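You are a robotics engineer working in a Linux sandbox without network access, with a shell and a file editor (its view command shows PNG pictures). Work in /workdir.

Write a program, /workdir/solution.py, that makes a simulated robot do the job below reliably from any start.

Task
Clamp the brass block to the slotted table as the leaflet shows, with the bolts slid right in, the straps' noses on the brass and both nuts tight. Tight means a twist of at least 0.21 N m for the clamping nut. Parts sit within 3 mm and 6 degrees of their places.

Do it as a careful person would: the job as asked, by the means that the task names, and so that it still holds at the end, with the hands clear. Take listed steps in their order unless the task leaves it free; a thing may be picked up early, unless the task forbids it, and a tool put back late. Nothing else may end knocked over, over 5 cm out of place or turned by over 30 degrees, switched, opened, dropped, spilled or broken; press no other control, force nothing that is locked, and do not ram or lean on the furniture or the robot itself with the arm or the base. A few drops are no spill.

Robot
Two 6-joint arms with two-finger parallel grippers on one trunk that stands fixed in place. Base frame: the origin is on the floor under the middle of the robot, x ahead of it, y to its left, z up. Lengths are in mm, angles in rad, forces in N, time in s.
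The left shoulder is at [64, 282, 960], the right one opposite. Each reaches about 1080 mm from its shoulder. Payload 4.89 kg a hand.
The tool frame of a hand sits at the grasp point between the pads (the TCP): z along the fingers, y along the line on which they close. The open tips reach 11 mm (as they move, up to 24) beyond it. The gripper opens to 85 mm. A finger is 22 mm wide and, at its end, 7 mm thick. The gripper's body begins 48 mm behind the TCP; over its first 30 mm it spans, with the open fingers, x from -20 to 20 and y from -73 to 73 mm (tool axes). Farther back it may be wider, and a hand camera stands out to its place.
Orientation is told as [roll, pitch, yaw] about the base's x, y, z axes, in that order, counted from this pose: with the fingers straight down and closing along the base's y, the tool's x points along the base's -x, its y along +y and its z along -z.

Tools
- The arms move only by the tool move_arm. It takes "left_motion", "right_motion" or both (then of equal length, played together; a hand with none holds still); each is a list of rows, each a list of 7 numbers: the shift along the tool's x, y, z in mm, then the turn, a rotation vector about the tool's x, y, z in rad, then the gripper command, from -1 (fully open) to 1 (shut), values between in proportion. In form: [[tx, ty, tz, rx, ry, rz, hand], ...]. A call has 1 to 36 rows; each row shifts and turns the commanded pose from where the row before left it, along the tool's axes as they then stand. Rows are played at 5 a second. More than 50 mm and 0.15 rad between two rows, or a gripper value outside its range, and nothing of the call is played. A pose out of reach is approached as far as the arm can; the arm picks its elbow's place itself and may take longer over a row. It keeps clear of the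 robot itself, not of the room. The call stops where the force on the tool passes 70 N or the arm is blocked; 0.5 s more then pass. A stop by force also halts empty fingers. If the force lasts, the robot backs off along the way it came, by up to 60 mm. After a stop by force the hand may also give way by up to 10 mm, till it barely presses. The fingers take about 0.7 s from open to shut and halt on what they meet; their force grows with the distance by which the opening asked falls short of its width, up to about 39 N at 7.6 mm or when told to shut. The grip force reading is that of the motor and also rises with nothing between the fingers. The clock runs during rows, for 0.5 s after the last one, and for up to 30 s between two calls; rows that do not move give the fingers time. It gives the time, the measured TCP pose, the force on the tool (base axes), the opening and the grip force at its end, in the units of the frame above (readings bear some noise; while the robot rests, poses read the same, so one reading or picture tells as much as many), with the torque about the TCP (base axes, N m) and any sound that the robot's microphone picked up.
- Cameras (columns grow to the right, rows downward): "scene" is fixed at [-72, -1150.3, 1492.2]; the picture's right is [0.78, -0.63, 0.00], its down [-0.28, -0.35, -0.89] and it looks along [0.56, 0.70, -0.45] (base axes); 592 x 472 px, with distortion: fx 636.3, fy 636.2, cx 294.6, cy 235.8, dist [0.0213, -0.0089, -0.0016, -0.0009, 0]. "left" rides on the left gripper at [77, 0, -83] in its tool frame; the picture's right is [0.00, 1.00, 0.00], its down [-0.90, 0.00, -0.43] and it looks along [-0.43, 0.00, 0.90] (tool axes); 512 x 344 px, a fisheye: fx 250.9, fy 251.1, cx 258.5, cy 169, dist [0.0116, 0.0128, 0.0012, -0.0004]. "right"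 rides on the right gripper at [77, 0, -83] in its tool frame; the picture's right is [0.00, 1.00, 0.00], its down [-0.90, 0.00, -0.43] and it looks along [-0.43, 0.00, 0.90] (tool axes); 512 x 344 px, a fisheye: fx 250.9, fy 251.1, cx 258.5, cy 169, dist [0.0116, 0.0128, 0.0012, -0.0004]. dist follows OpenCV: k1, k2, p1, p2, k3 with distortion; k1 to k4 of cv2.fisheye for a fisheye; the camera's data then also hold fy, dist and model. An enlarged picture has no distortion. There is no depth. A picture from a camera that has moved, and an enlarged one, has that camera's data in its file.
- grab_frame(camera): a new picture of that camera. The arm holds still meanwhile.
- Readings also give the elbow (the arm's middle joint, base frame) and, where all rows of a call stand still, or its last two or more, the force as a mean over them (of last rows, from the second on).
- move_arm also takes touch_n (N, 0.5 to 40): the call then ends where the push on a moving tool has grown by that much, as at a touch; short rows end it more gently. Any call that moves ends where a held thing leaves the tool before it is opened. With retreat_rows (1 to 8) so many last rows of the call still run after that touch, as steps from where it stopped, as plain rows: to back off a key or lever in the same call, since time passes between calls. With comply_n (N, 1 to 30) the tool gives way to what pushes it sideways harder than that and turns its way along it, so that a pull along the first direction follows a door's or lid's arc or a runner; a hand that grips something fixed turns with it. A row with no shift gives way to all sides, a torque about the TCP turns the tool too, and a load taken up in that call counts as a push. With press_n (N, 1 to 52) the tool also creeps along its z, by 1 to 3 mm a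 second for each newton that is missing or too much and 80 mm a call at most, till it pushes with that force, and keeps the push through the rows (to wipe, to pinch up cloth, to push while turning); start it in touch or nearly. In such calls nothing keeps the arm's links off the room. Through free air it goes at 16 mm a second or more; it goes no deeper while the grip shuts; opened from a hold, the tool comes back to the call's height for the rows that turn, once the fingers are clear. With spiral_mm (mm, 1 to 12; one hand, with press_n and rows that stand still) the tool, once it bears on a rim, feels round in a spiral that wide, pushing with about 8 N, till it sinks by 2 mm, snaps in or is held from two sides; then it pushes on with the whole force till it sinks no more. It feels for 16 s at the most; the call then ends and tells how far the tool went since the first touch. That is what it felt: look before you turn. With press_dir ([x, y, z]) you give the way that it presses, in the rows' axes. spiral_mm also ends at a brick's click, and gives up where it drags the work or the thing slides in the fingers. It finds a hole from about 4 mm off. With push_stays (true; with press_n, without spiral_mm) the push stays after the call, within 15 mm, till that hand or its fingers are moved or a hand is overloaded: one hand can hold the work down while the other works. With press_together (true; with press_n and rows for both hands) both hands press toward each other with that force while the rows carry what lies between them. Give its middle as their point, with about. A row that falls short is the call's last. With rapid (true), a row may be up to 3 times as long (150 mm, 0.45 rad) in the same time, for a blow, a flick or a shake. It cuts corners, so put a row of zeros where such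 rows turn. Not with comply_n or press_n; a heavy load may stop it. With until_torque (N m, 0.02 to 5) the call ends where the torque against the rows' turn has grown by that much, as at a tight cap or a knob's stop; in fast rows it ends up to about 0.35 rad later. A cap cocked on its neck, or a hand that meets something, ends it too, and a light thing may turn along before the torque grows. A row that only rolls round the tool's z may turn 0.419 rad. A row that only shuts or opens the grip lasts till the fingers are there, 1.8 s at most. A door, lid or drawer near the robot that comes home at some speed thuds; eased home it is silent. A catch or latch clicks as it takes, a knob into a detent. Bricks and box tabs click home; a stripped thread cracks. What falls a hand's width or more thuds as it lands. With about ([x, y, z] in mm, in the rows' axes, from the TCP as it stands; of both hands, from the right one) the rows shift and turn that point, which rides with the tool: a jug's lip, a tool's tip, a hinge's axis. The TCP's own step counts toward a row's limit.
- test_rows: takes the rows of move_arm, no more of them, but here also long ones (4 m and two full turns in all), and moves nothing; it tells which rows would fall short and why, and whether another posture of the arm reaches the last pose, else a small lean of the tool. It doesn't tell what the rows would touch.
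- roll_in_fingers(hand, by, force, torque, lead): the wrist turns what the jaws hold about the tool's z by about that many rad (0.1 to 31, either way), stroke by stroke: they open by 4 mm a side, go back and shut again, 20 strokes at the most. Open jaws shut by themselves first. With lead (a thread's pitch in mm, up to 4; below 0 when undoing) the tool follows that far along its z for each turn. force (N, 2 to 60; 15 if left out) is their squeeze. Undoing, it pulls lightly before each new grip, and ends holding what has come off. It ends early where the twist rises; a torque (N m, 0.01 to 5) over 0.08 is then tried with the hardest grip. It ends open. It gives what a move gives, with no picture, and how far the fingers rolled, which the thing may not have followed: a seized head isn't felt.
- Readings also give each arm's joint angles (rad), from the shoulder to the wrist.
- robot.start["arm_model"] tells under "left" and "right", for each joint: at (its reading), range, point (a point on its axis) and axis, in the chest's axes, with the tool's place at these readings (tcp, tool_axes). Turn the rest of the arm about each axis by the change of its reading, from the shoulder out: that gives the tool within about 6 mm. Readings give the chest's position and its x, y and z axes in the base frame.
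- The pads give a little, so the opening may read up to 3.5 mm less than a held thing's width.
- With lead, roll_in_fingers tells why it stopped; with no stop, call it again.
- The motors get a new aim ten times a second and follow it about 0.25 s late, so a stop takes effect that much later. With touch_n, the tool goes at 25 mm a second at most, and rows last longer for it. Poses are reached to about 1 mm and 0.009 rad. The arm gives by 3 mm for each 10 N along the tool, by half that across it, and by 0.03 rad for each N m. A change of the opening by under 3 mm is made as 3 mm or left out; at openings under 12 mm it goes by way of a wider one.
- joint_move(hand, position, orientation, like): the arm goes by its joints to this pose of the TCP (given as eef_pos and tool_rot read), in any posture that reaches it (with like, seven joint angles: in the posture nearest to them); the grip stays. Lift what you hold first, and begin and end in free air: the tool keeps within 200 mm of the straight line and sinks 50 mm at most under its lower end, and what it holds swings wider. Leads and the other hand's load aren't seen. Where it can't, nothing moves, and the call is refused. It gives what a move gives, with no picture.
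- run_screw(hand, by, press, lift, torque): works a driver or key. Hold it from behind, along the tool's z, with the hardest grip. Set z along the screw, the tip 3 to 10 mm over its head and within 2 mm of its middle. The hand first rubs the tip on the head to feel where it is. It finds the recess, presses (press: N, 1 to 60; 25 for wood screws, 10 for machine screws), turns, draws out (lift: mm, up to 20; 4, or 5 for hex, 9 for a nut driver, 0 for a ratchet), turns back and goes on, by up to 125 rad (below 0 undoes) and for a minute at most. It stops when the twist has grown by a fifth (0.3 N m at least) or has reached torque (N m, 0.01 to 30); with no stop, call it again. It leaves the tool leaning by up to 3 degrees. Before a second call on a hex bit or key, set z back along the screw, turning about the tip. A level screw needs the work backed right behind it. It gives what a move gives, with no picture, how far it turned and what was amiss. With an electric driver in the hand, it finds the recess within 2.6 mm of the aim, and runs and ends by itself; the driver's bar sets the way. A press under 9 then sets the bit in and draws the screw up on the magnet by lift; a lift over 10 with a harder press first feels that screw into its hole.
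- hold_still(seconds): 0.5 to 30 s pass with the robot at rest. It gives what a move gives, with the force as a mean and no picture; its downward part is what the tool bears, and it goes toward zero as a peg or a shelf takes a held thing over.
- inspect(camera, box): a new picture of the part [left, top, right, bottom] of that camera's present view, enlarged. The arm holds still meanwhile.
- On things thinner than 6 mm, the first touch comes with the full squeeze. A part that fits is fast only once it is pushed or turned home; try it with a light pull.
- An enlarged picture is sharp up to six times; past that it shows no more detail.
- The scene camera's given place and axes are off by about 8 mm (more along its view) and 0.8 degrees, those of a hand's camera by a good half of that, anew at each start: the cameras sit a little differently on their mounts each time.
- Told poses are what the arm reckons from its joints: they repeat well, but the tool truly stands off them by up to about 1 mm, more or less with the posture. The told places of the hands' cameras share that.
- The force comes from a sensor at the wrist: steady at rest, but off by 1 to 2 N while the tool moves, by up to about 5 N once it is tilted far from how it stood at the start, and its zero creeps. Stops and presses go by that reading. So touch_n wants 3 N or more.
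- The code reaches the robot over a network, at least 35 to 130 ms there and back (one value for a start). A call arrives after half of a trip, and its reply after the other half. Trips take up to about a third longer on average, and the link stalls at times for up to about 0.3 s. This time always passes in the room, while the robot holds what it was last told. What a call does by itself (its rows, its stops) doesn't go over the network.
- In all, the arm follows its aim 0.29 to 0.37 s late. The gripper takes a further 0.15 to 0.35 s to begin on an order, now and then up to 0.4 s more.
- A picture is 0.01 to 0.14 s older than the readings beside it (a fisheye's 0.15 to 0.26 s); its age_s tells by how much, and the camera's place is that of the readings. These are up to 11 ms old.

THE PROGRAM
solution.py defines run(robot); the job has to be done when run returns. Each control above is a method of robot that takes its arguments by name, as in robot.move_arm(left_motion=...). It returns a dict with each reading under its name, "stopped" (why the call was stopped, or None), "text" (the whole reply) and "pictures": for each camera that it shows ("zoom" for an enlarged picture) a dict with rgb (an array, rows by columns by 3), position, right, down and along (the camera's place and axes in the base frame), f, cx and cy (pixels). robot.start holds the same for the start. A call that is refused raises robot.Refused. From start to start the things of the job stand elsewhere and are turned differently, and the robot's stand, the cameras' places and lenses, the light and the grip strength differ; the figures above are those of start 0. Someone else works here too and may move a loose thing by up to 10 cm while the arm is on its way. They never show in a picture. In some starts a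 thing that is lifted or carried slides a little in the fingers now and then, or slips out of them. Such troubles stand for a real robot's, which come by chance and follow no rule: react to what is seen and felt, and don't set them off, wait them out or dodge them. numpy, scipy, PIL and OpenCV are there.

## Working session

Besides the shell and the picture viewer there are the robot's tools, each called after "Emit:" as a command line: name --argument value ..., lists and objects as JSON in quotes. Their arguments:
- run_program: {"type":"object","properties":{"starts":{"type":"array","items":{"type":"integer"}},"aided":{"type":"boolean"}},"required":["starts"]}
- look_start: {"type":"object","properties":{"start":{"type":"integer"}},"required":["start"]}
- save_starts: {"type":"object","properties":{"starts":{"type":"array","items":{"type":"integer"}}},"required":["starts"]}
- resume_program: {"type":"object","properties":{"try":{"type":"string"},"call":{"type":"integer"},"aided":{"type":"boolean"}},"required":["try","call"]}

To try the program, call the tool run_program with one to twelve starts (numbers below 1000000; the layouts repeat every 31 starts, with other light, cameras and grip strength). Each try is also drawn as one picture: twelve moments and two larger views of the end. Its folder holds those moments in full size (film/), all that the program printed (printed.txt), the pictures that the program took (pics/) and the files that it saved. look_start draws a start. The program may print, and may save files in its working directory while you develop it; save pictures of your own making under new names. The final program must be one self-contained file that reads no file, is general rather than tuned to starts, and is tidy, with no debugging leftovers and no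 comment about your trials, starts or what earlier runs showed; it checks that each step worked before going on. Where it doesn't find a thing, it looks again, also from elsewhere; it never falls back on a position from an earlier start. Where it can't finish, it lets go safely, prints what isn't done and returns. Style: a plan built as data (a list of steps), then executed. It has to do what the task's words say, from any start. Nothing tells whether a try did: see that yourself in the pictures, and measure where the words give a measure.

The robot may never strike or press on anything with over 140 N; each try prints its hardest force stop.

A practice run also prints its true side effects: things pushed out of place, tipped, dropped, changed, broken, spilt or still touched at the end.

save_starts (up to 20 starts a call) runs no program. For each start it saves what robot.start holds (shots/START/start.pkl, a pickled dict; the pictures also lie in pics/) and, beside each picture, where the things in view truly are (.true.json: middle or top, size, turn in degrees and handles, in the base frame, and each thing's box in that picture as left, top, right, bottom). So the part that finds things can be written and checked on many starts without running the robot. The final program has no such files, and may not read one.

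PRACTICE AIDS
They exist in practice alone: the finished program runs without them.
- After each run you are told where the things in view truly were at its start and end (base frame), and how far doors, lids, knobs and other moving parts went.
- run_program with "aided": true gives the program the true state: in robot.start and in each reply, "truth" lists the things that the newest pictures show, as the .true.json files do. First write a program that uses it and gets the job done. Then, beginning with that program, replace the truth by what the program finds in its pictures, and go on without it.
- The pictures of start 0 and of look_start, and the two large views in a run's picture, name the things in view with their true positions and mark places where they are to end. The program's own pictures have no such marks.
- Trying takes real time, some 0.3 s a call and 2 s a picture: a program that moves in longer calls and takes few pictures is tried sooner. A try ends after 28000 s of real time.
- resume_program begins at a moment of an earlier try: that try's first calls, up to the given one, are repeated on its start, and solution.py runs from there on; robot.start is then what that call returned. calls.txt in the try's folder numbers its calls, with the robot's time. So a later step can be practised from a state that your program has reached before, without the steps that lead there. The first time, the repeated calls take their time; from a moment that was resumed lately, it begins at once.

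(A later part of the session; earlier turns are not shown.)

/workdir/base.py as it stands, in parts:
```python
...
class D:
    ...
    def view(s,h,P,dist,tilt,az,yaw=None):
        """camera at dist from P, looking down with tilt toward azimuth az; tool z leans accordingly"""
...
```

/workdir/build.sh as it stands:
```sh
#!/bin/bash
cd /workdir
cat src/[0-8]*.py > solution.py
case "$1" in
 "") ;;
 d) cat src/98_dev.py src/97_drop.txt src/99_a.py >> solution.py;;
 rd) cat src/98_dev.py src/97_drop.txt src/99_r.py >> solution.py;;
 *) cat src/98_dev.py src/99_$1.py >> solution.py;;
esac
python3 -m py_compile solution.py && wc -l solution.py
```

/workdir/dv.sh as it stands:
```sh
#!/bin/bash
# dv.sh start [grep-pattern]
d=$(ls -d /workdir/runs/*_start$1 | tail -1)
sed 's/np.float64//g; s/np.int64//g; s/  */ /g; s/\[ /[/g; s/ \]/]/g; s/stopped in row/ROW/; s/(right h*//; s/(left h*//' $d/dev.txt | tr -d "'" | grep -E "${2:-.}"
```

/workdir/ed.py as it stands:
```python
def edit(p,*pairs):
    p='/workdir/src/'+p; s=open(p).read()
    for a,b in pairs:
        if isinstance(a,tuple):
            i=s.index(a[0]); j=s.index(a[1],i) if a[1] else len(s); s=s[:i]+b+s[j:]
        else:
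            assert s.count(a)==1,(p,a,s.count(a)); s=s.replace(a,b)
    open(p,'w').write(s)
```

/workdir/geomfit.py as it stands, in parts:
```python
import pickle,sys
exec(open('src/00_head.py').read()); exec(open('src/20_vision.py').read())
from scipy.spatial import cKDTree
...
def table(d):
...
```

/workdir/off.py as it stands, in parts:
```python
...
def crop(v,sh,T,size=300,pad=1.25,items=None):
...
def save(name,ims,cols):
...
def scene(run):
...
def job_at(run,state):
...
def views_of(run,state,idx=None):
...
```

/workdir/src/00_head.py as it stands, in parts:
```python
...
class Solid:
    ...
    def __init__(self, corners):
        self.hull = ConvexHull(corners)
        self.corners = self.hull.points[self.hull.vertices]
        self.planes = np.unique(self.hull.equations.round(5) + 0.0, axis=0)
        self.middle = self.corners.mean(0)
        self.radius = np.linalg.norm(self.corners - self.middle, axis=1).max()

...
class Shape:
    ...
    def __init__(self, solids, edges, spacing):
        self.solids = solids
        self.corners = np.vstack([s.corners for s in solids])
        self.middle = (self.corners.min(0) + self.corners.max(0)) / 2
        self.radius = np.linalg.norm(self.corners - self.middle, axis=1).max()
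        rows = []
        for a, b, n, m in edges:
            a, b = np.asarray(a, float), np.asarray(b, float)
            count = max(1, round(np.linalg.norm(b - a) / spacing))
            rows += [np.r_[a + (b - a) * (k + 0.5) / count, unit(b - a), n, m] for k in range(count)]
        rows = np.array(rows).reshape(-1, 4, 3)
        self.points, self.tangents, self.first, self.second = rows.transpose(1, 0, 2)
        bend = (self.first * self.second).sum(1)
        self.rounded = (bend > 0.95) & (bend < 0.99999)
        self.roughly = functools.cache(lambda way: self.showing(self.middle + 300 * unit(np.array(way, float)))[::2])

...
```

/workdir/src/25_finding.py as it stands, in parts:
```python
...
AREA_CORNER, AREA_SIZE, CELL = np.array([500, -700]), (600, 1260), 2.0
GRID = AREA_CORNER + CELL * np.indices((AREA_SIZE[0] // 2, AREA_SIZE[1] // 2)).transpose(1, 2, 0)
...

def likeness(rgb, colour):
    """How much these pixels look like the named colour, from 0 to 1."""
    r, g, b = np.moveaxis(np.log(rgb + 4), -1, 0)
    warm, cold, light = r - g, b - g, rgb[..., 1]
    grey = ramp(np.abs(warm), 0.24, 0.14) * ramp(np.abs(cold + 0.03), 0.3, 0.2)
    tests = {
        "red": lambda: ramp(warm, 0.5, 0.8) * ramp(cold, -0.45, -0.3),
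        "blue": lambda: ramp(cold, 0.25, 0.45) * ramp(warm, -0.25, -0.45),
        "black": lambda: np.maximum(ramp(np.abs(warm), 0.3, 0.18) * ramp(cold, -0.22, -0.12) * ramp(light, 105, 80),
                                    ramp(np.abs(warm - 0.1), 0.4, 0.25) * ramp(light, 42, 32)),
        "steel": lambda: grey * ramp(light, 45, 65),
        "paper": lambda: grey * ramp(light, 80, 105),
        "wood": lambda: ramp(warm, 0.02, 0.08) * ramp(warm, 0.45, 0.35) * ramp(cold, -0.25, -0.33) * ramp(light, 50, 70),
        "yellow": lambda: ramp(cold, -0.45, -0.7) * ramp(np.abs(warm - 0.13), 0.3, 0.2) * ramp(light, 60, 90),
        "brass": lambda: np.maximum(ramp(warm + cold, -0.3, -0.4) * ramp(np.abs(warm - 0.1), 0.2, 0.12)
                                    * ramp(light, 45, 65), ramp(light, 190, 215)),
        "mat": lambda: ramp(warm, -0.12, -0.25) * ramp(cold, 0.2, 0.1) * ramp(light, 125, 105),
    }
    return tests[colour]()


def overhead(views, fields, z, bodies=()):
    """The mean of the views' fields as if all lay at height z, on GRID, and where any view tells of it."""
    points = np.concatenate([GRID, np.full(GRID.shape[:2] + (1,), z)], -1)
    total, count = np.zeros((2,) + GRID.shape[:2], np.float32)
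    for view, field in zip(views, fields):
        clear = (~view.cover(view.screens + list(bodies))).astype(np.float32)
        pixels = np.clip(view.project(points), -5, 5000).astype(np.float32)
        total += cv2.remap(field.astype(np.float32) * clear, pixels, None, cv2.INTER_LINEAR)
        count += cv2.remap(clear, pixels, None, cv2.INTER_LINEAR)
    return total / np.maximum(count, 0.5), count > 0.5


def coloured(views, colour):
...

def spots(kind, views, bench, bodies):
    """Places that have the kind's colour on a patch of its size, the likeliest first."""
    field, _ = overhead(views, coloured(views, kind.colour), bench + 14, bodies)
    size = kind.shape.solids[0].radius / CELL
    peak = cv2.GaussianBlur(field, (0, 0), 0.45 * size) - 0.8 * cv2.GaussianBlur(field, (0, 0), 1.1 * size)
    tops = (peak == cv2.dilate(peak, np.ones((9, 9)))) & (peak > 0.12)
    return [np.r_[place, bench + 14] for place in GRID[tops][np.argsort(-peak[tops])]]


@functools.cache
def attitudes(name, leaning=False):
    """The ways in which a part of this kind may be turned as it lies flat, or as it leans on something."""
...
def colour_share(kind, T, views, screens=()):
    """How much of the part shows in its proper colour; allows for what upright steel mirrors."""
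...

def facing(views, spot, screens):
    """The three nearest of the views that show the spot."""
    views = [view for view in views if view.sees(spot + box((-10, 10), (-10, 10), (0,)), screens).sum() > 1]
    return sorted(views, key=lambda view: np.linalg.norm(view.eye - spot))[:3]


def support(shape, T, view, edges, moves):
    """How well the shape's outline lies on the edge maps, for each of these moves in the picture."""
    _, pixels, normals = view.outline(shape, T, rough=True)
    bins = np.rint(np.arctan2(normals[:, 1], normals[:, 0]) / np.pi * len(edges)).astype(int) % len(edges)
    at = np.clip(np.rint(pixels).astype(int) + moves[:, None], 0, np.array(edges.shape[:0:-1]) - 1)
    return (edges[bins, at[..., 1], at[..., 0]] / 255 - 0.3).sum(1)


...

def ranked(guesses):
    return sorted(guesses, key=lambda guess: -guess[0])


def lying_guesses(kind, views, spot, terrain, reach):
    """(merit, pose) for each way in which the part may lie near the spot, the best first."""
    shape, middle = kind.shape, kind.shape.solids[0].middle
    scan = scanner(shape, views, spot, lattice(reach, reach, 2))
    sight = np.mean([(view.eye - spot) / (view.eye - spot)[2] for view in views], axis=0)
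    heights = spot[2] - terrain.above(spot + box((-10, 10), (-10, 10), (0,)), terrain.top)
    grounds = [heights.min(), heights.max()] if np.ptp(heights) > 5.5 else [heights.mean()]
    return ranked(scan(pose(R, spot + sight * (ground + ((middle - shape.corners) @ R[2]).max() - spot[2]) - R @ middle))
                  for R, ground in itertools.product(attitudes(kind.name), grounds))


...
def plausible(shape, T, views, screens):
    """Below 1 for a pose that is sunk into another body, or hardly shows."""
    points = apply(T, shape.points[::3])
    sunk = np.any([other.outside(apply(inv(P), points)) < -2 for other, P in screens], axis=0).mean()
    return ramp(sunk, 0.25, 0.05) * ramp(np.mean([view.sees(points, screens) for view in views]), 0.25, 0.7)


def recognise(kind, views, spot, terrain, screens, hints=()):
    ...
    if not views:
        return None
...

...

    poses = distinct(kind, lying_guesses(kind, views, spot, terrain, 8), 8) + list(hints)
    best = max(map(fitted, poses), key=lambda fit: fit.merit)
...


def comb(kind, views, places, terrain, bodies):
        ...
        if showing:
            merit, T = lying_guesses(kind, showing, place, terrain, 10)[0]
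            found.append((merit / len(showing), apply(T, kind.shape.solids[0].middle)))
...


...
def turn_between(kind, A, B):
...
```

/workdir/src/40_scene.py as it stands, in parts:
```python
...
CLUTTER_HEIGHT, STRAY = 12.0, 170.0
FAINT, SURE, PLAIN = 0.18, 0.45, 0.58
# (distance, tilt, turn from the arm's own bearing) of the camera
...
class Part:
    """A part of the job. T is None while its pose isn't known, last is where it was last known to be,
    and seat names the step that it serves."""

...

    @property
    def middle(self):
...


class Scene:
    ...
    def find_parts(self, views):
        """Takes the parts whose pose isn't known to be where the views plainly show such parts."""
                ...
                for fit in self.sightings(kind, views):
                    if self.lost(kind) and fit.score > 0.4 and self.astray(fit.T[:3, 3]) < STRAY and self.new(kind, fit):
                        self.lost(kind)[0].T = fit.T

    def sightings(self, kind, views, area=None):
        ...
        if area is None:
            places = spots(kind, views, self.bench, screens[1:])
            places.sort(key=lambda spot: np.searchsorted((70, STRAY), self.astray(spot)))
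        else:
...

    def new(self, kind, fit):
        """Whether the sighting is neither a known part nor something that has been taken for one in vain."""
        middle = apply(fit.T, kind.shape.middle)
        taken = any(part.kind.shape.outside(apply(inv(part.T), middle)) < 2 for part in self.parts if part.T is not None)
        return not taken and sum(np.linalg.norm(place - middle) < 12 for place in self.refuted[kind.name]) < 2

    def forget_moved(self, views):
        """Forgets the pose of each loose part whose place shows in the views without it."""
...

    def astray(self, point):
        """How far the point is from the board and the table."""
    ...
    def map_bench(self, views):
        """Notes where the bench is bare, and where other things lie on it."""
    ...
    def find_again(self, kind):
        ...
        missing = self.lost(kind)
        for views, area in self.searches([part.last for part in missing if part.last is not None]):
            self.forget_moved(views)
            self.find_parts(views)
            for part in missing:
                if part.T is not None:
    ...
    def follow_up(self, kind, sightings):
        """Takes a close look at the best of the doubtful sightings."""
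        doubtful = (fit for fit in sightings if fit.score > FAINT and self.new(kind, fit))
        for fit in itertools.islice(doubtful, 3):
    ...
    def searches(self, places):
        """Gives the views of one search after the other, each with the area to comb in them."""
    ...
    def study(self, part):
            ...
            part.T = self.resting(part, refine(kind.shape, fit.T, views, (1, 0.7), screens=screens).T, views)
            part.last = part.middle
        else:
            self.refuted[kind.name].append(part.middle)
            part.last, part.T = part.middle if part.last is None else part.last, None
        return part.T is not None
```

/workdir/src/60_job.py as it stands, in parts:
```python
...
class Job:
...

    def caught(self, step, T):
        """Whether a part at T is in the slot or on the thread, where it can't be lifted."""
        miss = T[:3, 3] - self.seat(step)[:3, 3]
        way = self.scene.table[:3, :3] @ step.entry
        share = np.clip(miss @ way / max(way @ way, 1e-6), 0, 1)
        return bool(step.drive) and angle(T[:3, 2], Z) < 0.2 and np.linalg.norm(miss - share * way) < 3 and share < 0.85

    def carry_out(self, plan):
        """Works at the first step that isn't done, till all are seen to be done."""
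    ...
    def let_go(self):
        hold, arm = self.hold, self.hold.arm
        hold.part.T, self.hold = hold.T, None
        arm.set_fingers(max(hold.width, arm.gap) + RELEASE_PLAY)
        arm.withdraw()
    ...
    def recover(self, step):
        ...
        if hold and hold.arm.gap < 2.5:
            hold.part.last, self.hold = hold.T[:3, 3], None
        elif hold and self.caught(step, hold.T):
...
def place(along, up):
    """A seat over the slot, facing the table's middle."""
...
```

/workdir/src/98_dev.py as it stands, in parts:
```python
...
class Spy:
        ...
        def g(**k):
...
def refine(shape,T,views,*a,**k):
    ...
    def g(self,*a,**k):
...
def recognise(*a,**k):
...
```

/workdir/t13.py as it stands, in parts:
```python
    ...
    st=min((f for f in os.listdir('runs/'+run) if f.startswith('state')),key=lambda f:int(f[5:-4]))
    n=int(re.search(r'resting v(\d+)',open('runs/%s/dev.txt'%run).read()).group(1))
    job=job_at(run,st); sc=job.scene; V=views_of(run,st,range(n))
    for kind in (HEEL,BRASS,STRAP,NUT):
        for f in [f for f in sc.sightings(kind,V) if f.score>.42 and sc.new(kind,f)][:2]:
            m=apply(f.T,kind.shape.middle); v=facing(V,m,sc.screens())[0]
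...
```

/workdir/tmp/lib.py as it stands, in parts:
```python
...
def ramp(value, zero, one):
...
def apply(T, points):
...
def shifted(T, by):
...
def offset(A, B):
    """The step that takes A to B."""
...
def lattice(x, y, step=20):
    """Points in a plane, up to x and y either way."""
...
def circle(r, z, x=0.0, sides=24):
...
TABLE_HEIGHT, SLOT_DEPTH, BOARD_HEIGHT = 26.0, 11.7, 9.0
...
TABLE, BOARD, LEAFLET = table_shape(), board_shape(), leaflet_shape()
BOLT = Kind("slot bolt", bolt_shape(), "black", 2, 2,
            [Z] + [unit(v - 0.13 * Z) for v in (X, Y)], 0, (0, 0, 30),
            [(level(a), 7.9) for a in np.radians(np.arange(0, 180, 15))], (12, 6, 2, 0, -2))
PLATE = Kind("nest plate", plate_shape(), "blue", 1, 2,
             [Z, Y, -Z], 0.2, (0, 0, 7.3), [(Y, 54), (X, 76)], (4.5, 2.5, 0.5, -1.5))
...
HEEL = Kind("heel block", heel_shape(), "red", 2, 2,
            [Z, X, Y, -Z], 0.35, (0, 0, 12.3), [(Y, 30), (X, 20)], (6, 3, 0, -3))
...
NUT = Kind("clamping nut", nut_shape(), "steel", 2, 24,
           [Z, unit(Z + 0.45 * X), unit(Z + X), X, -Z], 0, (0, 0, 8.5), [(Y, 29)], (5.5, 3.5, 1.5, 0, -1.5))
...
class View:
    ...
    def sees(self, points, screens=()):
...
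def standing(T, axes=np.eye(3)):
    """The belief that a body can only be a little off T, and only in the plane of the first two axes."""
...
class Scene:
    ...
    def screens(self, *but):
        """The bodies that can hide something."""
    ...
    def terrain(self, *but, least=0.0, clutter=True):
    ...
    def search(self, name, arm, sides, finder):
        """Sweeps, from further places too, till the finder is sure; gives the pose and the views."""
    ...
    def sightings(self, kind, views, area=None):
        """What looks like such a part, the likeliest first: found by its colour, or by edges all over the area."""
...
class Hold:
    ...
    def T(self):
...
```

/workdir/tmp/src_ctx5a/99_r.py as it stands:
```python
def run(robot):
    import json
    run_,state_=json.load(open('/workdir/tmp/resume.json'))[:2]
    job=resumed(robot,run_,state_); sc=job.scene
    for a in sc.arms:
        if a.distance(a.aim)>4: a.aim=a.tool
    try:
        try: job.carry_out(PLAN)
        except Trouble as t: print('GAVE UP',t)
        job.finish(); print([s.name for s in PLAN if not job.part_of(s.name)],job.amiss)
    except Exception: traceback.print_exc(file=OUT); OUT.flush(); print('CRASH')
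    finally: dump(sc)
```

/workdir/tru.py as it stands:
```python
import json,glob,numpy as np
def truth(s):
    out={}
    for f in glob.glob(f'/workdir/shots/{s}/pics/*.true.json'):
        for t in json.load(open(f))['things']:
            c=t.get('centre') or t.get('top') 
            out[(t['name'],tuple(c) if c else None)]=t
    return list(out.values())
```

```bash
cd /workdir; ./dv.sh 10 '^(==|!!| from_| any| study| found|Trace| File|[A-Z]|cpu)' | cut -c1-150 | head -80
```

```text
== screw the first nut tight call 0 t 950.7
 study clamp v0 [0.77] 1s OK [707.7 -90.9 786.5] [-0. -0. 1.] true [0. -0. -0.]
 from_rest (0.0, right, final, [733. -317. 841.] up 1.0, slant 0, 29, 43)
!! DEVDROP clamping nut [720. -204. 887.]
!! TROUBLE dev drop call 23
== screw the first nut tight call 41 t 1030.3
 found 0 v9-11 2s cl698,-140/0.0
 study clamp v12 [0.12, 0.0, 0.11] 3s NO [698.8 -141. 820.8] true [0. -59. -9.]
 study clamp v16 [0.11, 0.0, 0.09] 3s NO [698.8 -141. 820.8] true [0. -59. -9.]
 study clamp v20 [0.12, 0.0, 0.1] 3s NO [756.5 -145.9 826.1] true [-57. -54. -14.]
 study clamp v24 [0.63, 0.64] 2s OK [698.4 -199.6 812.5] [0. -0. -1.] true [1. -0. -0.]
 study clamp v28 [0.65, 0.67] 2s OK [698.4 -199.7 812.5] [-0. 0. -1.] true [1. -0. -0.]
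 from_rest (14.0, right, stage, [703. 48. 804.] up 0.0, slant 135, 29, 43)
== screw the first nut tight call 129 t 1218.2
 study clamp v34 [0.75, 0.76] 2s OK [648.1 21. 791.4] [0.63 -0.15 0.76] true [-0. 0. 1.]
 from_rest (1.2, right, final, [733. -317. 841.] up 1.0, slant 0, 29, 43)
!! DEVDROP clamping nut [691. -148. 865.]
!! TROUBLE dev drop call 158
== screw the first nut tight call 177 t 1307.0
 found 0 v45-47 2s cl-
 study clamp v48 [0.77] 1s OK [700.3 -152.8 812.5] [0. 0. 1.] true [-0. -0. -0.]
 study clamp v50 [0.76] 1s OK [700.5 -152.7 812.5] [-0. 0. 1.] true [-0. -0. -0.]
 from_rest (0.0, right, final, [733. -317. 841.] up 1.0, slant 0, 29, 43)
!! DEVDROP clamping nut [729. -301. 923.]
!! TROUBLE dev drop call 215
== screw the first nut tight call 233 t 1431.6
 found 0 v59-61 2s cl630,-273/-1.0
 study clamp v62 [0.73, 0.71] 2s OK [630.2 -273. 786.5] [-0. 0. -1.] true [-0. -0. -0.]
 study clamp v66 [0.71, 0.72] 2s OK [630.2 -273.1 786.5] [-0. 0. -1.] true [-0. 0. -0.]
 from_rest (15.0, left, stage, [745. -6. 804.] up 0.0, slant 135, 29, 43)
 from_hand (10.4, left, stage, [751. 6. 804.] up 0.0, slant 139, 29, 35)
== screw the first nut tight call 291 t 1563.5
 study clamp v73 [0.71, 0.74] 2s OK [747.4 1.4 803.7] [0.97 -0.22 0.] true [-0. -0. 0.]
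 from_rest (6.5, left, stage, [704. -12. 789.] up 1.0, slant 45, 29, 43)
== screw the first nut tight call 324 t 1641.8
 study clamp v79 [0.78] 1s OK [704.2 -12.4 795.5] [-0. -0. 1.] true [-0. 0. -0.]
 from_rest (0.0, right, final, [733. -317. 841.] up 1.0, slant 0, 29, 43)
 study clamp v86 [0.72] 1s OK [732.7 -319. 854.5] [-0. 0. 1.] true [0. 0. -0.]
!! TROUBLE the clamping nut does not sit right call 362
== screw the first nut tight call 362 t 1713.5
 study clamp v88 [0.75] 1s OK [732.6 -319.2 854.7] [-0. -0. 1.] true [0. 0. -1.]
 from_rest (0.0, right, final, [733. -318. 841.] up 1.0, slant 0, 29, 43)
!! TROUBLE the right arm was stopped on its way (ROW 4 and): the held thing left the tool; the commanded pose is now the measured one) call 378
== screw the first nut tight call 396 t 1779.2
 found 0 v97-99 1s cl-
 study clamp v100 [0.2, 0.19, 0.23] 4s NO [706. -285.8 846.4] true [27. -33. 8.]
 study clamp v104 [0.18, 0.0, 0.0] 4s NO [710.1 -293.2 843.3] true [23. -26. 11.]
 study clamp v108 [0.13, 0.0, 0.12] 3s NO [684.8 -253.9 818.] true [48. -65. 36.]
 found 0 v112-117 2s cl890,93/0.6
 found 0 v112-117 0s 
 study clamp v118 [0.15, 0.14, 0.19] 3s NO [890.6 93.9 788.6] true [-191. -40. 15.]
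 study clamp v122 [0.18, 0.16, 0.17] 3s NO [890.6 93.9 788.6] true [-191. -40. 15.]
 study clamp v126 [0.11, 0.1, 0.1] 3s NO [762.7 -311.7 820.] true [-30. -7. 34.]
 study clamp v130 [0.09, 0.11, 0.11] 3s NO [774.6 -266.8 816.] true [-42. -52. 38.]
 found 0 v134-139 1s cl-
 study clamp v140 [0.07, 0.14, 0.16] 3s NO [763.5 -264.7 821.4] true [-31. -54. 33.]
 study clamp v144 [0.19, 0.22, 0.19] 4s NO [707.4 -248.8 848.] true [26. -70. 6.]
 study clamp v148 [0.2, 0.19, 0.23] 4s NO [708.5 -248.9 846.4] true [25. -70. 8.]
 study clamp v152 [0.16, 0.15, 0.15] 3s NO [723.2 -362.8 854.3] true [10. 44. -0.]
 found 0 v156-164 5s cl-
 study clamp v165 [0.07, 0.04, 0.12] 3s NO [766.8 -126.6 822.1] true [-67. 181. -18.]
 study clamp v169 [0.19, 0.2, 0.2] 3s NO [607.8 26.1 794.8] true [92. 28. 9.]
 study clamp v173 [0.13, 0.11, 0.17] 3s NO [882.8 -10. 789.5] true [-183. 64. 15.]
 study clamp v177 [0.15, 0.11, 0.13] 3s NO [643.5 149.1 794.2] true [56. -95. 10.]
 study clamp v181 [0.13, 0.11, 0.12] 3s NO [652. 31.1 791.8] true [48. 23. 12.]
 found 0 v185-193 2s cl-
 found 0 v185-193 2s cl-
 study clamp v194 [0.21, 0.17, 0.17] 3s NO [877.9 -10.2 790.4] true [-178. 64. 14.]
 study clamp v198 [0.17, 0.17, 0.18] 3s NO [903.8 89.9 793.7] true [-204. -36. 10.]
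 study clamp v202 [0.69, 0.7] 2s OK [699.9 54.5 803.7] [1. 0. 0.] true [0. -0. 0.]
 from_rest (5.8, right, stage, [748. 0. 789.] up 1.0, slant 45, 29, 43)
== screw the first nut tight call 752 t 2592.2
 found 0 v208-210 2s cl-
 study clamp v211 [0.12, 0.08, 0.19] 3s NO [741. -378.3 817.3] true [-8. 59. 37.]
 study clamp v215 [0.23, 0.22, 0.22] 4s NO [707.5 -272.6 844.9] true [25. -46. 9.]
 study clamp v219 [0.16, 0.11, 0.12] 3s NO [683.5 -377.4 818.3] true [49. 58. 36.]
 found 0 v223-228 2s cl-
 found 0 v223-228 2s cl-
 study clamp v229 [0.14, 0.12, 0.2] 4s NO [888.6 48.1 789.] true [-140. -48. 6.]
 found 0 v233-238 1s cl-
```

```bash
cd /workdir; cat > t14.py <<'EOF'
from off import *
run='030_start10'; job=job_at(run,'state396.pkl'); sc=job.scene
for q in sc.parts:
    if q.kind is NUT: q.T=None
p=np.array([700,54.5,803.7]); ims=[]
for idx,area in ((range(112,118),None),(range(156,165),None),(range(156,165),apply(sc.board,lattice(180,100))),(range(185,194),None)):
    V=views_of(run,'state396.pkl',idx); t=time.time()
    S=sc.sightings(NUT,V,area); print('%.0fs'%(time.time()-t),[(round(float(f.score),2),int(np.linalg.norm(apply(f.T,NUT.shape.middle)-p))) for f in S])
    f=recognise(NUT,V,p,sc.terrain(clutter=False),sc.screens()); F=facing(V,p,sc.screens())
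    print('  direct',round(f.score,2),round(f.weakest,2),f.T[2,2].round(2),colour_share(NUT,f.T,F,sc.screens()),[int(np.linalg.norm((s-p)[:2])) for s in spots(NUT,V,sc.bench,sc.screens()[1:])])
    if area is None: ims+=[crop(v,NUT.shape,f.T,200,2,items=[(NUT.shape,f.T)]*k or [(NUT.shape,shifted(f.T,900*X))]) for k in (0,1) for v in F]
save('a.png',ims,6)
EOF
python3 t14.py
```

```text
2s [(0.48, 195), (0.33, 371), (0.3, 330), (0.21, 201)]
  direct 0.61 0.42 -0.03 0.9465191245079041 [693, 401, 196, 345, 338, 346, 393, 523, 274, 375, 464, 196, 289, 319, 321, 251, 331, 573, 336, 574, 445, 322, 233, 514, 438, 221, 204, 447, 328, 512, 278, 528, 398, 248, 415, 408, 209, 370, 372, 223, 176, 364, 373, 552, 255, 485, 523, 472, 507, 401, 345, 326, 146, 442, 476, 283, 513, 169, 312, 122, 304, 511, 284, 336, 227, 439, 405, 110, 139, 339, 227, 424, 236, 322, 480, 192, 335, 452, 248, 215, 383, 364, 182, 288, 421, 214, 327, 185, 137, 178, 312, 612, 203, 9, 107, 451, 450, 450, 448, 452, 447, 446, 444, 449, 453, 452, 449, 450, 447, 446, 454, 453, 454, 448, 450, 443, 448, 449, 447, 445, 449, 443, 442, 450, 446, 447, 444, 446, 460, 461, 463, 452, 456, 450, 453, 451, 451, 453, 454, 456, 447, 457, 457, 458, 460, 451, 453, 454, 454, 455, 457, 458, 455, 170, 352, 226, 243]
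4s [(0.47, 196), (0.32, 193), (0.29, 96), (0.2, 194), (0.18, 188), (0.1, 199), (0.12, 245), (0.14, 280), (0.13, 114), (0.1, 205), (0.05, 193), (0.02, 124), (0.03, 256)]
  direct 0.71 0.62 -0.01 1.2469996690750123 [196, 208, 196, 304, 274, 192, 204, 233, 104, 284, 132, 246, 237, 229, 179, 109, 252, 192, 249, 198, 250, 129, 220, 1, 370, 356, 290, 68]
21s [(0.71, 1), (0.7, 1), (0.35, 8), (0.31, 110), (0.22, 54), (0.1, 95), (0.09, 116), (0.09, 144), (0.09, 111), (0.12, 185)]
  direct 0.71 0.62 -0.01 1.2469996690750123 [196, 208, 196, 304, 274, 192, 204, 233, 104, 284, 132, 246, 237, 229, 179, 109, 252, 192, 249, 198, 250, 129, 220, 1, 370, 356, 290, 68]
1s [(0.19, 189), (0.2, 207), (0.15, 200)]
  direct 0.6 0.44 -0.02 1.0224355936050415 [346, 195, 275, 387, 321, 199, 456, 495, 545, 626, 624, 395, 329, 524, 192, 298, 233, 485, 371, 445, 486, 557, 570, 249, 234, 436, 333, 324, 447, 328, 380, 238, 434, 555, 596, 206, 224, 366, 556, 400, 575, 436, 579, 216, 258, 594, 406, 419, 325, 422, 196, 419, 381, 570, 210, 418, 358, 375, 359, 308, 293, 221, 330, 213, 235, 243, 357, 399, 265, 502, 366, 420, 152, 260, 305, 281, 337, 137, 280, 307, 465, 470, 144, 182, 176, 314, 283, 226, 425, 194, 194, 248, 114, 439, 183, 180, 339, 106, 171, 283, 102, 618, 414, 122, 356, 144, 4, 508, 498, 282, 272, 484, 296, 369]
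```

View /workdir/tmp/a.png

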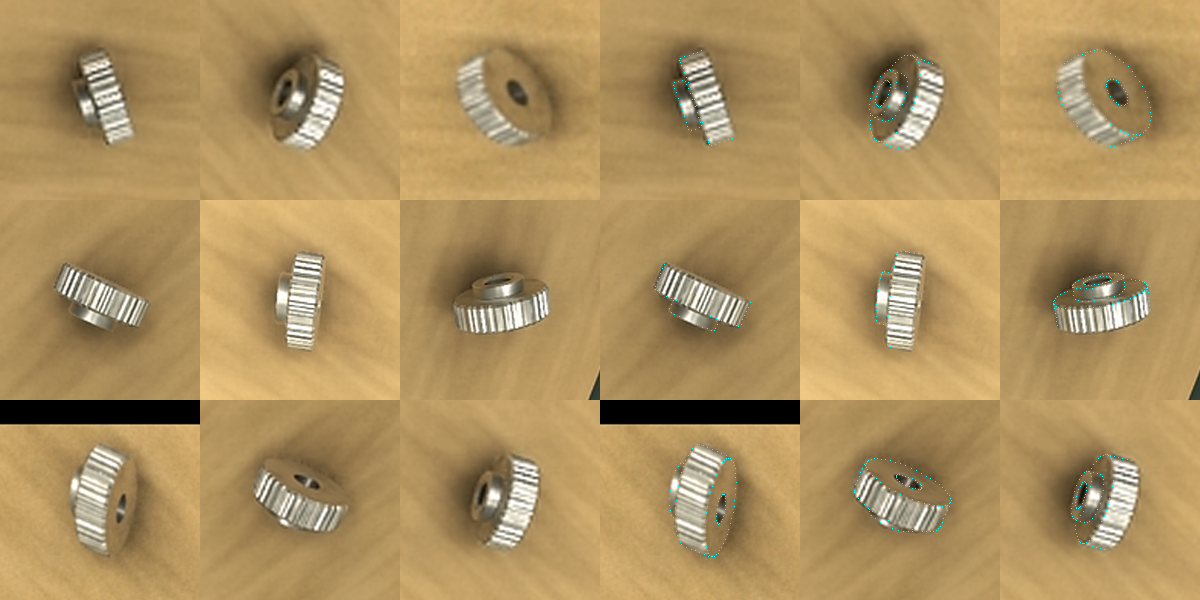

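```bash
cd /workdir && python3 - <<'EOF'
from ed import edit
edit('25_finding.py',
('''"""The mean of the views' fields as if all lay at height z, on GRID, and where any view tells of it."""
    points = np.concatenate([GRID, np.full(GRID.shape[:2] + (1,), z)], -1)''',
'''"""The mean of the views' fields on GRID, as if all lay at the height or heights z, and where any tells of it."""
    points = np.dstack([GRID, np.broadcast_to(z, GRID.shape[:2])])'''),
(('def spots','@functools.cache\ndef attitudes'),'''def spots(kind, views, terrain, bodies):
    """Places that have the kind's colour on a patch of its size and outside the bodies, the likeliest first."""
    heights = terrain.top[::2, ::2] + 8
    field, _ = overhead(views, coloured(views, kind.colour), heights, bodies)
    size = kind.shape.solids[0].radius / CELL
    peak = cv2.GaussianBlur(field, (0, 0), 0.45 * size) - 0.8 * cv2.GaussianBlur(field, (0, 0), 1.1 * size)
    tops = (peak == cv2.dilate(peak, np.ones((9, 9)))) & (peak > 0.12)
    return list(np.dstack([GRID, heights])[tops][np.argsort(-peak[tops])])


'''))
edit('40_scene.py',
('''            places = spots(kind, views, self.bench, screens[1:])
''','''            alike = [(part.kind.shape, part.T) for part in self.parts
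                     if part.T is not None and part.kind.colour == kind.colour]
            places = spots(kind, views, terrain, alike + [(LEAFLET, self.leaflet)] + [(TABLE, self.table)] * (kind is NUT))
'''),
(('    """A part of the job. T is','    @property'),'''    """A part of the job. T is None while its pose isn't known, traces are the poses that it had last,
    and seat names the step that it serves."""

    def __init__(self, kind):
        self.kind, self.T, self.traces, self.seat = kind, None, [], None

'''),
(('    def forget_moved','    def astray'),'''    def shows(self, part, T, views):
        """Whether the views show the part at T; None if they do not show that place."""
        shape, screens = part.kind.shape, self.screens(part)
        showing = facing(views, apply(T, shape.middle), screens)
        if len(showing) < 2:
            return None
        fit = refine(shape, T, showing, (3, 2, 1.5), standing(T), screens)
        return bool(fit.score > 0.4 and np.linalg.norm(offset(T, fit.T)[:3]) < 4)

    def update(self, views):
        """Forgets the poses of the loose parts that have moved, and finds the lost ones that plainly show."""
        for part in self.parts:
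            if part.T is None:
                part.T = next((T for T in part.traces if self.shows(part, T, views) and self.new(part.kind, T)), None)
            elif part.seat is None and self.shows(part, part.T, views) is False:
                part.traces, part.T = [part.T], None
        self.find_parts(views)

'''),
('''    def new(self, kind, fit):''','''    def new(self, kind, T):'''),
('''middle = apply(fit.T, kind.shape.middle)
        taken''','''middle = apply(T, kind.shape.middle)
        taken'''),
('< STRAY and self.new(kind, fit):','< STRAY and self.new(kind, fit.T):'),
('FAINT and self.new(kind, fit))','FAINT and self.new(kind, fit.T))'),
('''self.searches([part.last for part in missing if part.last is not None]):
            self.forget_moved(views)
            self.find_parts(views)
''','''self.searches([part.traces[-1][:3, 3] for part in missing if part.traces]):
            self.update(views)
'''),
('''        self.forget_moved(views)
        self.find_parts(views)
        self.map_bench(views)''','''        self.update(views)
        self.map_bench(views)'''),
('''            part.last = part.middle
        else:''','''            part.traces = [part.T]
        else:'''),
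('''            part.last, part.T = part.middle if part.last is None else part.last, None
''','''            part.traces, part.T = part.traces or [part.T], None
'''),
('FAINT, SURE, PLAIN = 0.18,','FAINT, SURE, PLAIN = 0.22,'))
edit('60_job.py',
('''            hold.part.last, self.hold = hold.T[:3, 3], None''','''            hold.part.traces, self.hold = hold.part.traces + [hold.T], None'''),
('''        hold.part.T, self.hold = hold.T, None
''','''        hold.part.T, hold.part.traces, self.hold = hold.T, [hold.T], None
'''),
(('    def caught','    def carry_out'),'''    def caught(self, step, T):
        """Whether a part at T is in the slot or on the thread already, from where it is only driven on."""
        seat, way = self.seat(step), self.scene.table[:3, :3] @ step.entry
        miss = T[:3, 3] - seat[:3, 3]
        aside = miss - way * np.clip(miss @ way / max(way @ way, 1e-6), 0, 1)
        return bool(step.drive) and turn_between(step.kind, T, seat) < 0.2 and np.linalg.norm(aside) < 3

'''))
EOF
sed -i 's/sc.new(kind,f)/sc.new(kind,f.T)/' t12.py t13.py
(python3 t12.py 019_start3 019_start4 022_start6 022_start7 025_start10 > tmp/o1 2>&1 &  python3 t12.py 025_start11 025_start15 025_start5 026_start39 026_start40 > tmp/o2 2>&1; wait); cat tmp/o1 tmp/o2;  sed -i 's/,\[int(np.linalg.norm((s-p)\[:2\])) for s in spots.*$/)/' t14.py; python3 t14.py
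```

```text
019_start3 25s ne 0.32|0.00  he 0.79 0.54|0.45  br 0.63|0.30  st 0.84 0.79|0.77  cl 0.74 0.65|0.28  sl 0.65 0.64|0.19
019_start4 26s ne 0.88|0.00  he 0.61 0.33|0.38  br 0.81|0.50  st 0.83 0.81|0.56  cl 0.77 0.60|0.20  sl 0.70 0.68|0.21
022_start6 25s ne 0.81|0.00  he 0.67 0.47|0.00  br 0.45|0.32  st 0.82 0.81|0.45  cl 0.77 0.77|0.30  sl 0.73 0.68|0.21
022_start7 22s ne 0.77|0.00  he 0.80 0.73|0.38  br 0.91|0.37  st 0.85 0.82|0.41  cl 0.75 0.69|0.34  sl 0.64 0.56|0.25
025_start10 22s ne 0.80|0.00  he 0.81 0.69|0.46  br 0.75|0.40  st 0.80 0.78|0.45  cl 0.78 0.54|0.29  sl 0.68 0.66|0.24
025_start11 25s ne 0.78|0.00  he 0.80 0.61|0.39  br 0.80|0.52  st 0.75 0.70|0.37  cl 0.76 0.74|0.33  sl 0.67 0.62|0.18
025_start15 24s ne 0.83|0.00  he 0.83 0.73|0.00  br 0.85|0.30  st 0.86 0.83|0.35  cl 0.76 0.71|0.29  sl 0.69 0.49|0.23
025_start5 25s ne 0.71|0.00  he 0.76 0.76|0.23  br 0.70|0.32  st 0.80 0.78|0.48  cl 0.75 0.74|0.27  sl 0.70 0.39|0.22
026_start39 23s ne 0.31|0.00  he 0.79 0.78|0.50  br 0.82|0.38  st 0.84 0.81|0.30  cl 0.79 0.75|0.33  sl 0.68 0.65|0.22
026_start40 21s ne 0.74|0.00  he 0.73 0.55|0.26  br 0.79|0.34  st 0.77 0.73|0.34  cl 0.70 0.69|0.29  sl 0.63 0.61|0.26
5s [(0.61, 0), (0.52, 191), (0.45, 195), (0.3, 113), (0.28, 135), (0.24, 281), (0.19, 100), (0.19, 160), (0.17, 102), (0.14, 105), (0.12, 140), (0.15, 420), (0.09, 214), (0.05, 327)]
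  direct 0.61 0.42 -0.03 0.9465191245079041
4s [(0.71, 1), (0.28, 121), (0.26, 97), (0.25, 190), (0.2, 194), (0.18, 226), (0.17, 247), (0.19, 116), (0.18, 185), (0.17, 187), (0.17, 281), (0.11, 207), (0.06, 126), (0.05, 199)]
  direct 0.71 0.62 -0.01 1.2469996690750123
20s [(0.71, 1), (0.7, 1), (0.35, 8), (0.31, 110), (0.22, 54), (0.1, 95), (0.09, 116), (0.09, 144), (0.09, 111), (0.12, 185)]
  direct 0.71 0.62 -0.01 1.2469996690750123
6s [(0.28, 246), (0.27, 200), (0.22, 190), (0.19, 226), (0.2, 159), (0.17, 143), (0.15, 186), (0.2, 207), (0.16, 289), (0.14, 115), (0.11, 99), (0.08, 423), (0.04, 338), (0.07, 306)]
  direct 0.6 0.44 -0.02 1.0224355936050415
```

```bash
cd /workdir && cat > t15.py <<'EOF'
from off import *
import os,re
for run in sys.argv[1:]:
    st=min((f for f in os.listdir('runs/'+run) if f.startswith('state')),key=lambda f:int(f[5:-4]))
    n=int(re.search(r'resting v(\d+)',open('runs/%s/dev.txt'%run).read()).group(1))
    job=job_at(run,st); sc=job.scene; V=views_of(run,st,range(n)); ref=[(p.kind,p.T) for p in sc.parts]
    for p in sc.parts: p.T=None
    ter=sc.terrain(clutter=False); out=[]
    for kind,T in ref:
        m=apply(T,kind.shape.solids[0].middle); S=spots(kind,V,ter,[(LEAFLET,sc.leaflet)])
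        s=min(S,key=lambda s:np.linalg.norm(s-m)); out.append('%s%s'%(kind.name[:2],(s-m).round().astype(int)))
    print(run,' '.join(out).replace('  ',' '))
EOF
python3 t15.py 019_start3 019_start4 025_start5 026_start39 022_start6
```

```text
019_start3 ne[ 7 7 -6] he[ 6 4 -3] he[12 0 -9] br[ 3 3 -6] st[ 0 -10  4] st[0 8 4] cl[ 1 0 -2] cl[ 1 1 -1] sl[-3 0 4] sl[-3 -3 4]
019_start4 ne[3 3 3] he[ 2 -1 0] he[ 5  3 -16] br[-1 2 -4] st[-3 -8 6] st[0 9 5] cl[0 2 0] cl[-2 2 -1] sl[-3 3 6] sl[-3 4 6]
025_start5 ne[9 4 3] he[ 3 0 -7] he[ 6 -1 -9] br[-1 1 -6] st[-1 9 4] st[-1 -9 4] cl[1 0 0] cl[1 0 0] sl[-3 -4 6] sl[-3 0 5]
026_start39 ne[ 5 4 -5] he[ 8 -1 -4] he[ 6 -1 -9] br[1 4 1] st[-1 8 4] st[-1 -9 4] cl[-2 1 -3] cl[ 0 1 -1] sl[-4 1 5] sl[-2 -1 5]
022_start6 ne[ 7 6 -7] he[ 8  1 -17] he[ 3 1 -8] br[ 0 5 -5] st[0 9 3] st[ 0 -8 3] cl[-1 0 -1] cl[-1 1 -1] sl[-3 0 4] sl[-2 2 4]
```

```bash
cd /workdir && python3 - <<'EOF'
from ed import edit
edit('25_finding.py',
('heights = terrain.top[::2, ::2] + 8','heights = np.maximum(terrain.top[::2, ::2], terrain.bench + BOARD_HEIGHT) + 7'),
('lying_guesses(kind, views, spot, terrain, 8)','lying_guesses(kind, views, spot, terrain)'),
('lying_guesses(kind, showing, place, terrain, 10)','lying_guesses(kind, showing, place, terrain)'),
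('def lying_guesses(kind, views, spot, terrain, reach):','def lying_guesses(kind, views, spot, terrain):'),
('lattice(reach, reach, 2)','lattice(10, 10, 2)'))
edit('00_head.py',('self.middle = self.corners.mean(0)','self.middle = (self.corners.min(0) + self.corners.max(0)) / 2'))
EOF
(python3 t12.py 019_start3 019_start4 022_start6 022_start7 025_start10 > tmp/o1 2>&1 &  python3 t12.py 025_start11 025_start15 025_start5 026_start39 026_start40 > tmp/o2 2>&1; wait); cat tmp/o1 tmp/o2
```

```text
019_start3 26s ne 0.31|0.00  he 0.79 0.71|0.38  br 0.63|0.48  st 0.84 0.79|0.39  cl 0.74 0.66|0.31  sl 0.65 0.64|0.22
019_start4 26s ne 0.88|0.00  he 0.76 0.60|0.27  br 0.81|0.38  st 0.83 0.81|0.47  cl 0.78 0.61|0.32  sl 0.70 0.68|0.20
022_start6 27s ne 0.82|0.00  he 0.68 0.47|0.00  br 0.73|0.32  st 0.82 0.81|0.37  cl 0.77 0.76|0.33  sl 0.73 0.68|0.23
022_start7 24s ne 0.79|0.00  he 0.80 0.73|0.33  br 0.91|0.35  st 0.85 0.82|0.41  cl 0.74 0.68|0.39  sl 0.65 0.56|0.23
025_start10 24s ne 0.84|0.00  he 0.81 0.68|0.29  br 0.75|0.46  st 0.80 0.78|0.31  cl 0.78 0.52|0.27  sl 0.68 0.66|0.27
025_start11 27s ne 0.78|0.00  he 0.80 0.60|0.37  br 0.80|0.47  st 0.75 0.71|0.36  cl 0.76 0.74|0.33  sl 0.67 0.62|0.20
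025_start15 26s ne 0.83|0.00  he 0.83 0.73|0.00  br 0.85|0.32  st 0.86 0.83|0.40  cl 0.76 0.71|0.28  sl 0.68 0.49|0.25
025_start5 25s ne 0.69|0.00  he 0.76 0.76|0.25  br 0.70|0.32  st 0.80 0.78|0.42  cl 0.75 0.74|0.30  sl 0.70 0.39|0.21
026_start39 25s ne 0.79|0.00  he 0.79 0.78|0.50  br 0.82|0.40  st 0.84 0.81|0.33  cl 0.79 0.74|0.35  sl 0.68 0.64|0.28
026_start40 23s ne 0.74|0.00  he 0.73 0.55|0.26  br 0.79|0.33  st 0.77 0.73|0.47  cl 0.71 0.69|0.25  sl 0.63 0.61|0.30
```

```bash
cd /workdir && cat > t15.py <<'EOF'
from off import *
import os,re
ims=[]
for run,kind in (('019_start3',PLATE),('025_start5',BOLT),('025_start15',BOLT),('022_start6',HEEL),('025_start10',NUT)):
    st=min((f for f in os.listdir('runs/'+run) if f.startswith('state')),key=lambda f:int(f[5:-4]))
    n=int(re.search(r'resting v(\d+)',open('runs/%s/dev.txt'%run).read()).group(1))
    job=job_at(run,st); sc=job.scene; V=views_of(run,st,range(n)); ref=[p.T for p in sc.parts if p.kind is kind]
    for p in sc.parts:
        if p.kind is kind: p.T=None
    ter=sc.terrain(clutter=False); S=spots(kind,V,ter,[(LEAFLET,sc.leaflet)]); res=[]
    for T in ref:
        m=apply(T,kind.shape.solids[0].middle); s=min(S,key=lambda s:np.linalg.norm(s-m)); F=facing(V,s,sc.screens())
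        f=recognise(kind,V,s,ter,sc.screens()); g=recognise(kind,V,s,ter,sc.screens(),[T])
        print(run,(s-m).round(),[v.n for v in F],'%.2f/%.2f'%(f.score,f.weakest),'hint %.2f'%g.score,'col %.2f'%colour_share(kind,f.T,F,sc.screens()),offset(T,f.T),plausible(kind.shape,f.T,F,sc.screens())); res.append((f.score*ramp(colour_share(kind,f.T,F,sc.screens()),.15,.55),f,F))
    _,f,F=min(res,key=lambda r:r[0]); ims+=[crop(v,kind.shape,f.T,200) for v in F]
save('a.png',ims,6)
EOF
python3 t15.py
```

```text
019_start3 [3. 5. 2.] [12, 15, 13] 0.31/0.59 hint 0.32 col 0.86 [-0.33 -0.08  0.29  0.    0.    0.01] 0.4242602390750539
025_start5 [-3. -2.  4.] [16, 4, 7] 0.39/0.51 hint 0.39 col 0.80 [ 0.02 -0.   -0.03  0.   -0.    0.  ] 0.654264743103012
025_start5 [-3.  0.  4.] [15, 16, 14] 0.70/0.61 hint 0.70 col 0.83 [ 0.01  0.   -0.03  0.    0.    0.01] 1.0
025_start15 [-4.  1.  2.] [15, 16, 14] 0.68/0.60 hint 0.68 col 0.78 [ 0. -0.  0. -0.  0. -0.] 1.0
025_start15 [-2.  1.  2.] [15, 16, 14] 0.49/0.61 hint 0.49 col 0.84 [-0.  0.  0.  0.  0.  0.] 0.6458280604066483
022_start6 [ 6. -1. -9.] [15, 16, 7] 0.47/0.24 hint 0.48 col 0.89 [ 0.02  0.08 -0.08  0.   -0.    0.  ] 1.0
022_start6 [1. 1. 0.] [15, 14, 12] 0.68/0.43 hint 0.68 col 0.97 [ 0.02 -0.01 -0.02 -0.   -0.    0.  ] 1.0
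025_start10 [0. 1. 7.] [16, 7, 6] 0.52/0.53 hint 0.53 col 0.92 [ 0.04  0.4  -0.24  0.02  0.01 -0.18] 0.6924315619967796
025_start10 [-1. -1.  2.] [15, 16, 14] 0.78/0.72 hint 0.78 col 1.16 [ 0.01 -0.01  0.04 -0.01 -0.    0.01] 1.0
```

View /workdir/tmp/a.png

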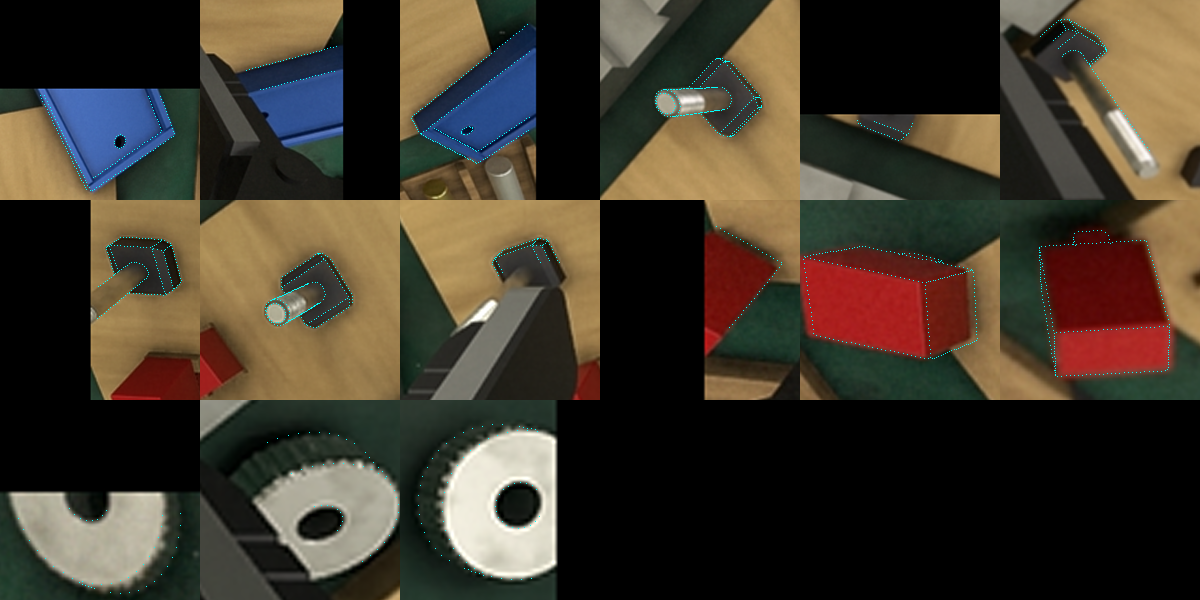

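```bash
cd /workdir && python3 - <<'EOF'
from ed import edit
edit('25_finding.py',
(('def facing','def support'),'''def facing(views, spot, screens):
    """The three views that show the spot best: from near by, and with what lies round it."""
    around = spot + np.vstack([circle(12, 0, sides=4), circle(28, 8, sides=8)])
    shares = [view.sees(around, screens).mean() for view in views]
    rated_views = [(share / np.linalg.norm(view.eye - spot), view) for share, view in zip(shares, views) if share > 0.3]
    return [view for _, view in ranked(rated_views)[:3]]


'''),
('ramp(np.mean([view.sees(points, screens) for view in views]), 0.25, 0.7)','ramp(sum(view.sees(points, screens).mean() for view in views), 0.4, 1.2)'),
('''def ranked(guesses):
    return sorted(guesses, key=lambda guess: -guess[0])


''',''),
('def likeness(','''def ranked(pairs):
    """The (merit, thing) pairs, the best first."""
    return sorted(pairs, key=lambda pair: -pair[0])


def likeness('''))
EOF
(python3 t12.py 019_start3 019_start4 022_start6 022_start7 025_start10 > tmp/o1 2>&1 &  python3 t12.py 025_start11 025_start15 025_start5 026_start39 026_start40 > tmp/o2 2>&1; wait); cat tmp/o1 tmp/o2
echo '{"seed":1,"times":1,"noscrew":true,"p":{"cl":1.0,"st":0.7,"he":0.7,"br":0.7,"ne":0.7,"sl":0.6}}' > tmp/drop.json; ./build.sh d
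```

```text
019_start3 27s ne 0.83|0.00  he 0.79 0.79|0.28  br 0.76|0.38  st 0.84 0.79|0.30  cl 0.74 0.66|0.31  sl 0.64 0.64|0.22
019_start4 29s ne 0.83|0.00  he 0.73 0.65|0.27  br 0.80|0.29  st 0.83 0.81|0.45  cl 0.78 0.61|0.26  sl 0.68 0.67|0.21
022_start6 31s ne 0.82|0.00  he 0.67 0.68|0.00  br 0.83|0.39  st 0.82 0.81|0.38  cl 0.77 0.76|0.42  sl 0.73 0.68|0.23
022_start7 29s ne 0.77|0.00  he 0.80 0.73|0.33  br 0.91|0.26  st 0.85 0.82|0.38  cl 0.74 0.67|0.31  sl 0.72 0.65|0.23
025_start10 27s ne 0.79|0.00  he 0.76 0.68|0.22  br 0.80|0.35  st 0.80 0.78|0.33  cl 0.78 0.72|0.27  sl 0.68 0.66|0.30
025_start11 27s ne 0.76|0.00  he 0.75 0.60|0.27  br 0.80|0.43  st 0.75 0.71|0.32  cl 0.76 0.74|0.33  sl 0.64 0.62|0.23
025_start15 27s ne 0.83|0.00  he 0.80 0.73|0.00  br 0.85|0.33  st 0.86 0.83|0.40  cl 0.76 0.71|0.32  sl 0.71 0.68|0.26
025_start5 28s ne 0.79|0.00  he 0.76 0.76|0.25  br 0.73|0.32  st 0.80 0.78|0.33  cl 0.74 0.69|0.45  sl 0.70 0.58|0.21
026_start39 29s ne 0.74|0.00  he 0.83 0.82|0.23  br 0.82|0.41  st 0.84 0.81|0.33  cl 0.74 0.70|0.35  sl 0.64 0.59|0.27
026_start40 26s ne 0.74|0.00  he 0.76 0.73|0.20  br 0.79|0.27  st 0.77 0.73|0.47  cl 0.70 0.69|0.24  sl 0.65 0.61|0.26
2155 solution.py
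```

```bash
cd /workdir && python3 - <<'EOF'
from ed import edit
edit('40_scene.py',('fit.score > 0.4 and self.astray','fit.score > 0.5 and self.astray'))
EOF
./build.sh d
```

```text
2155 solution.py
```

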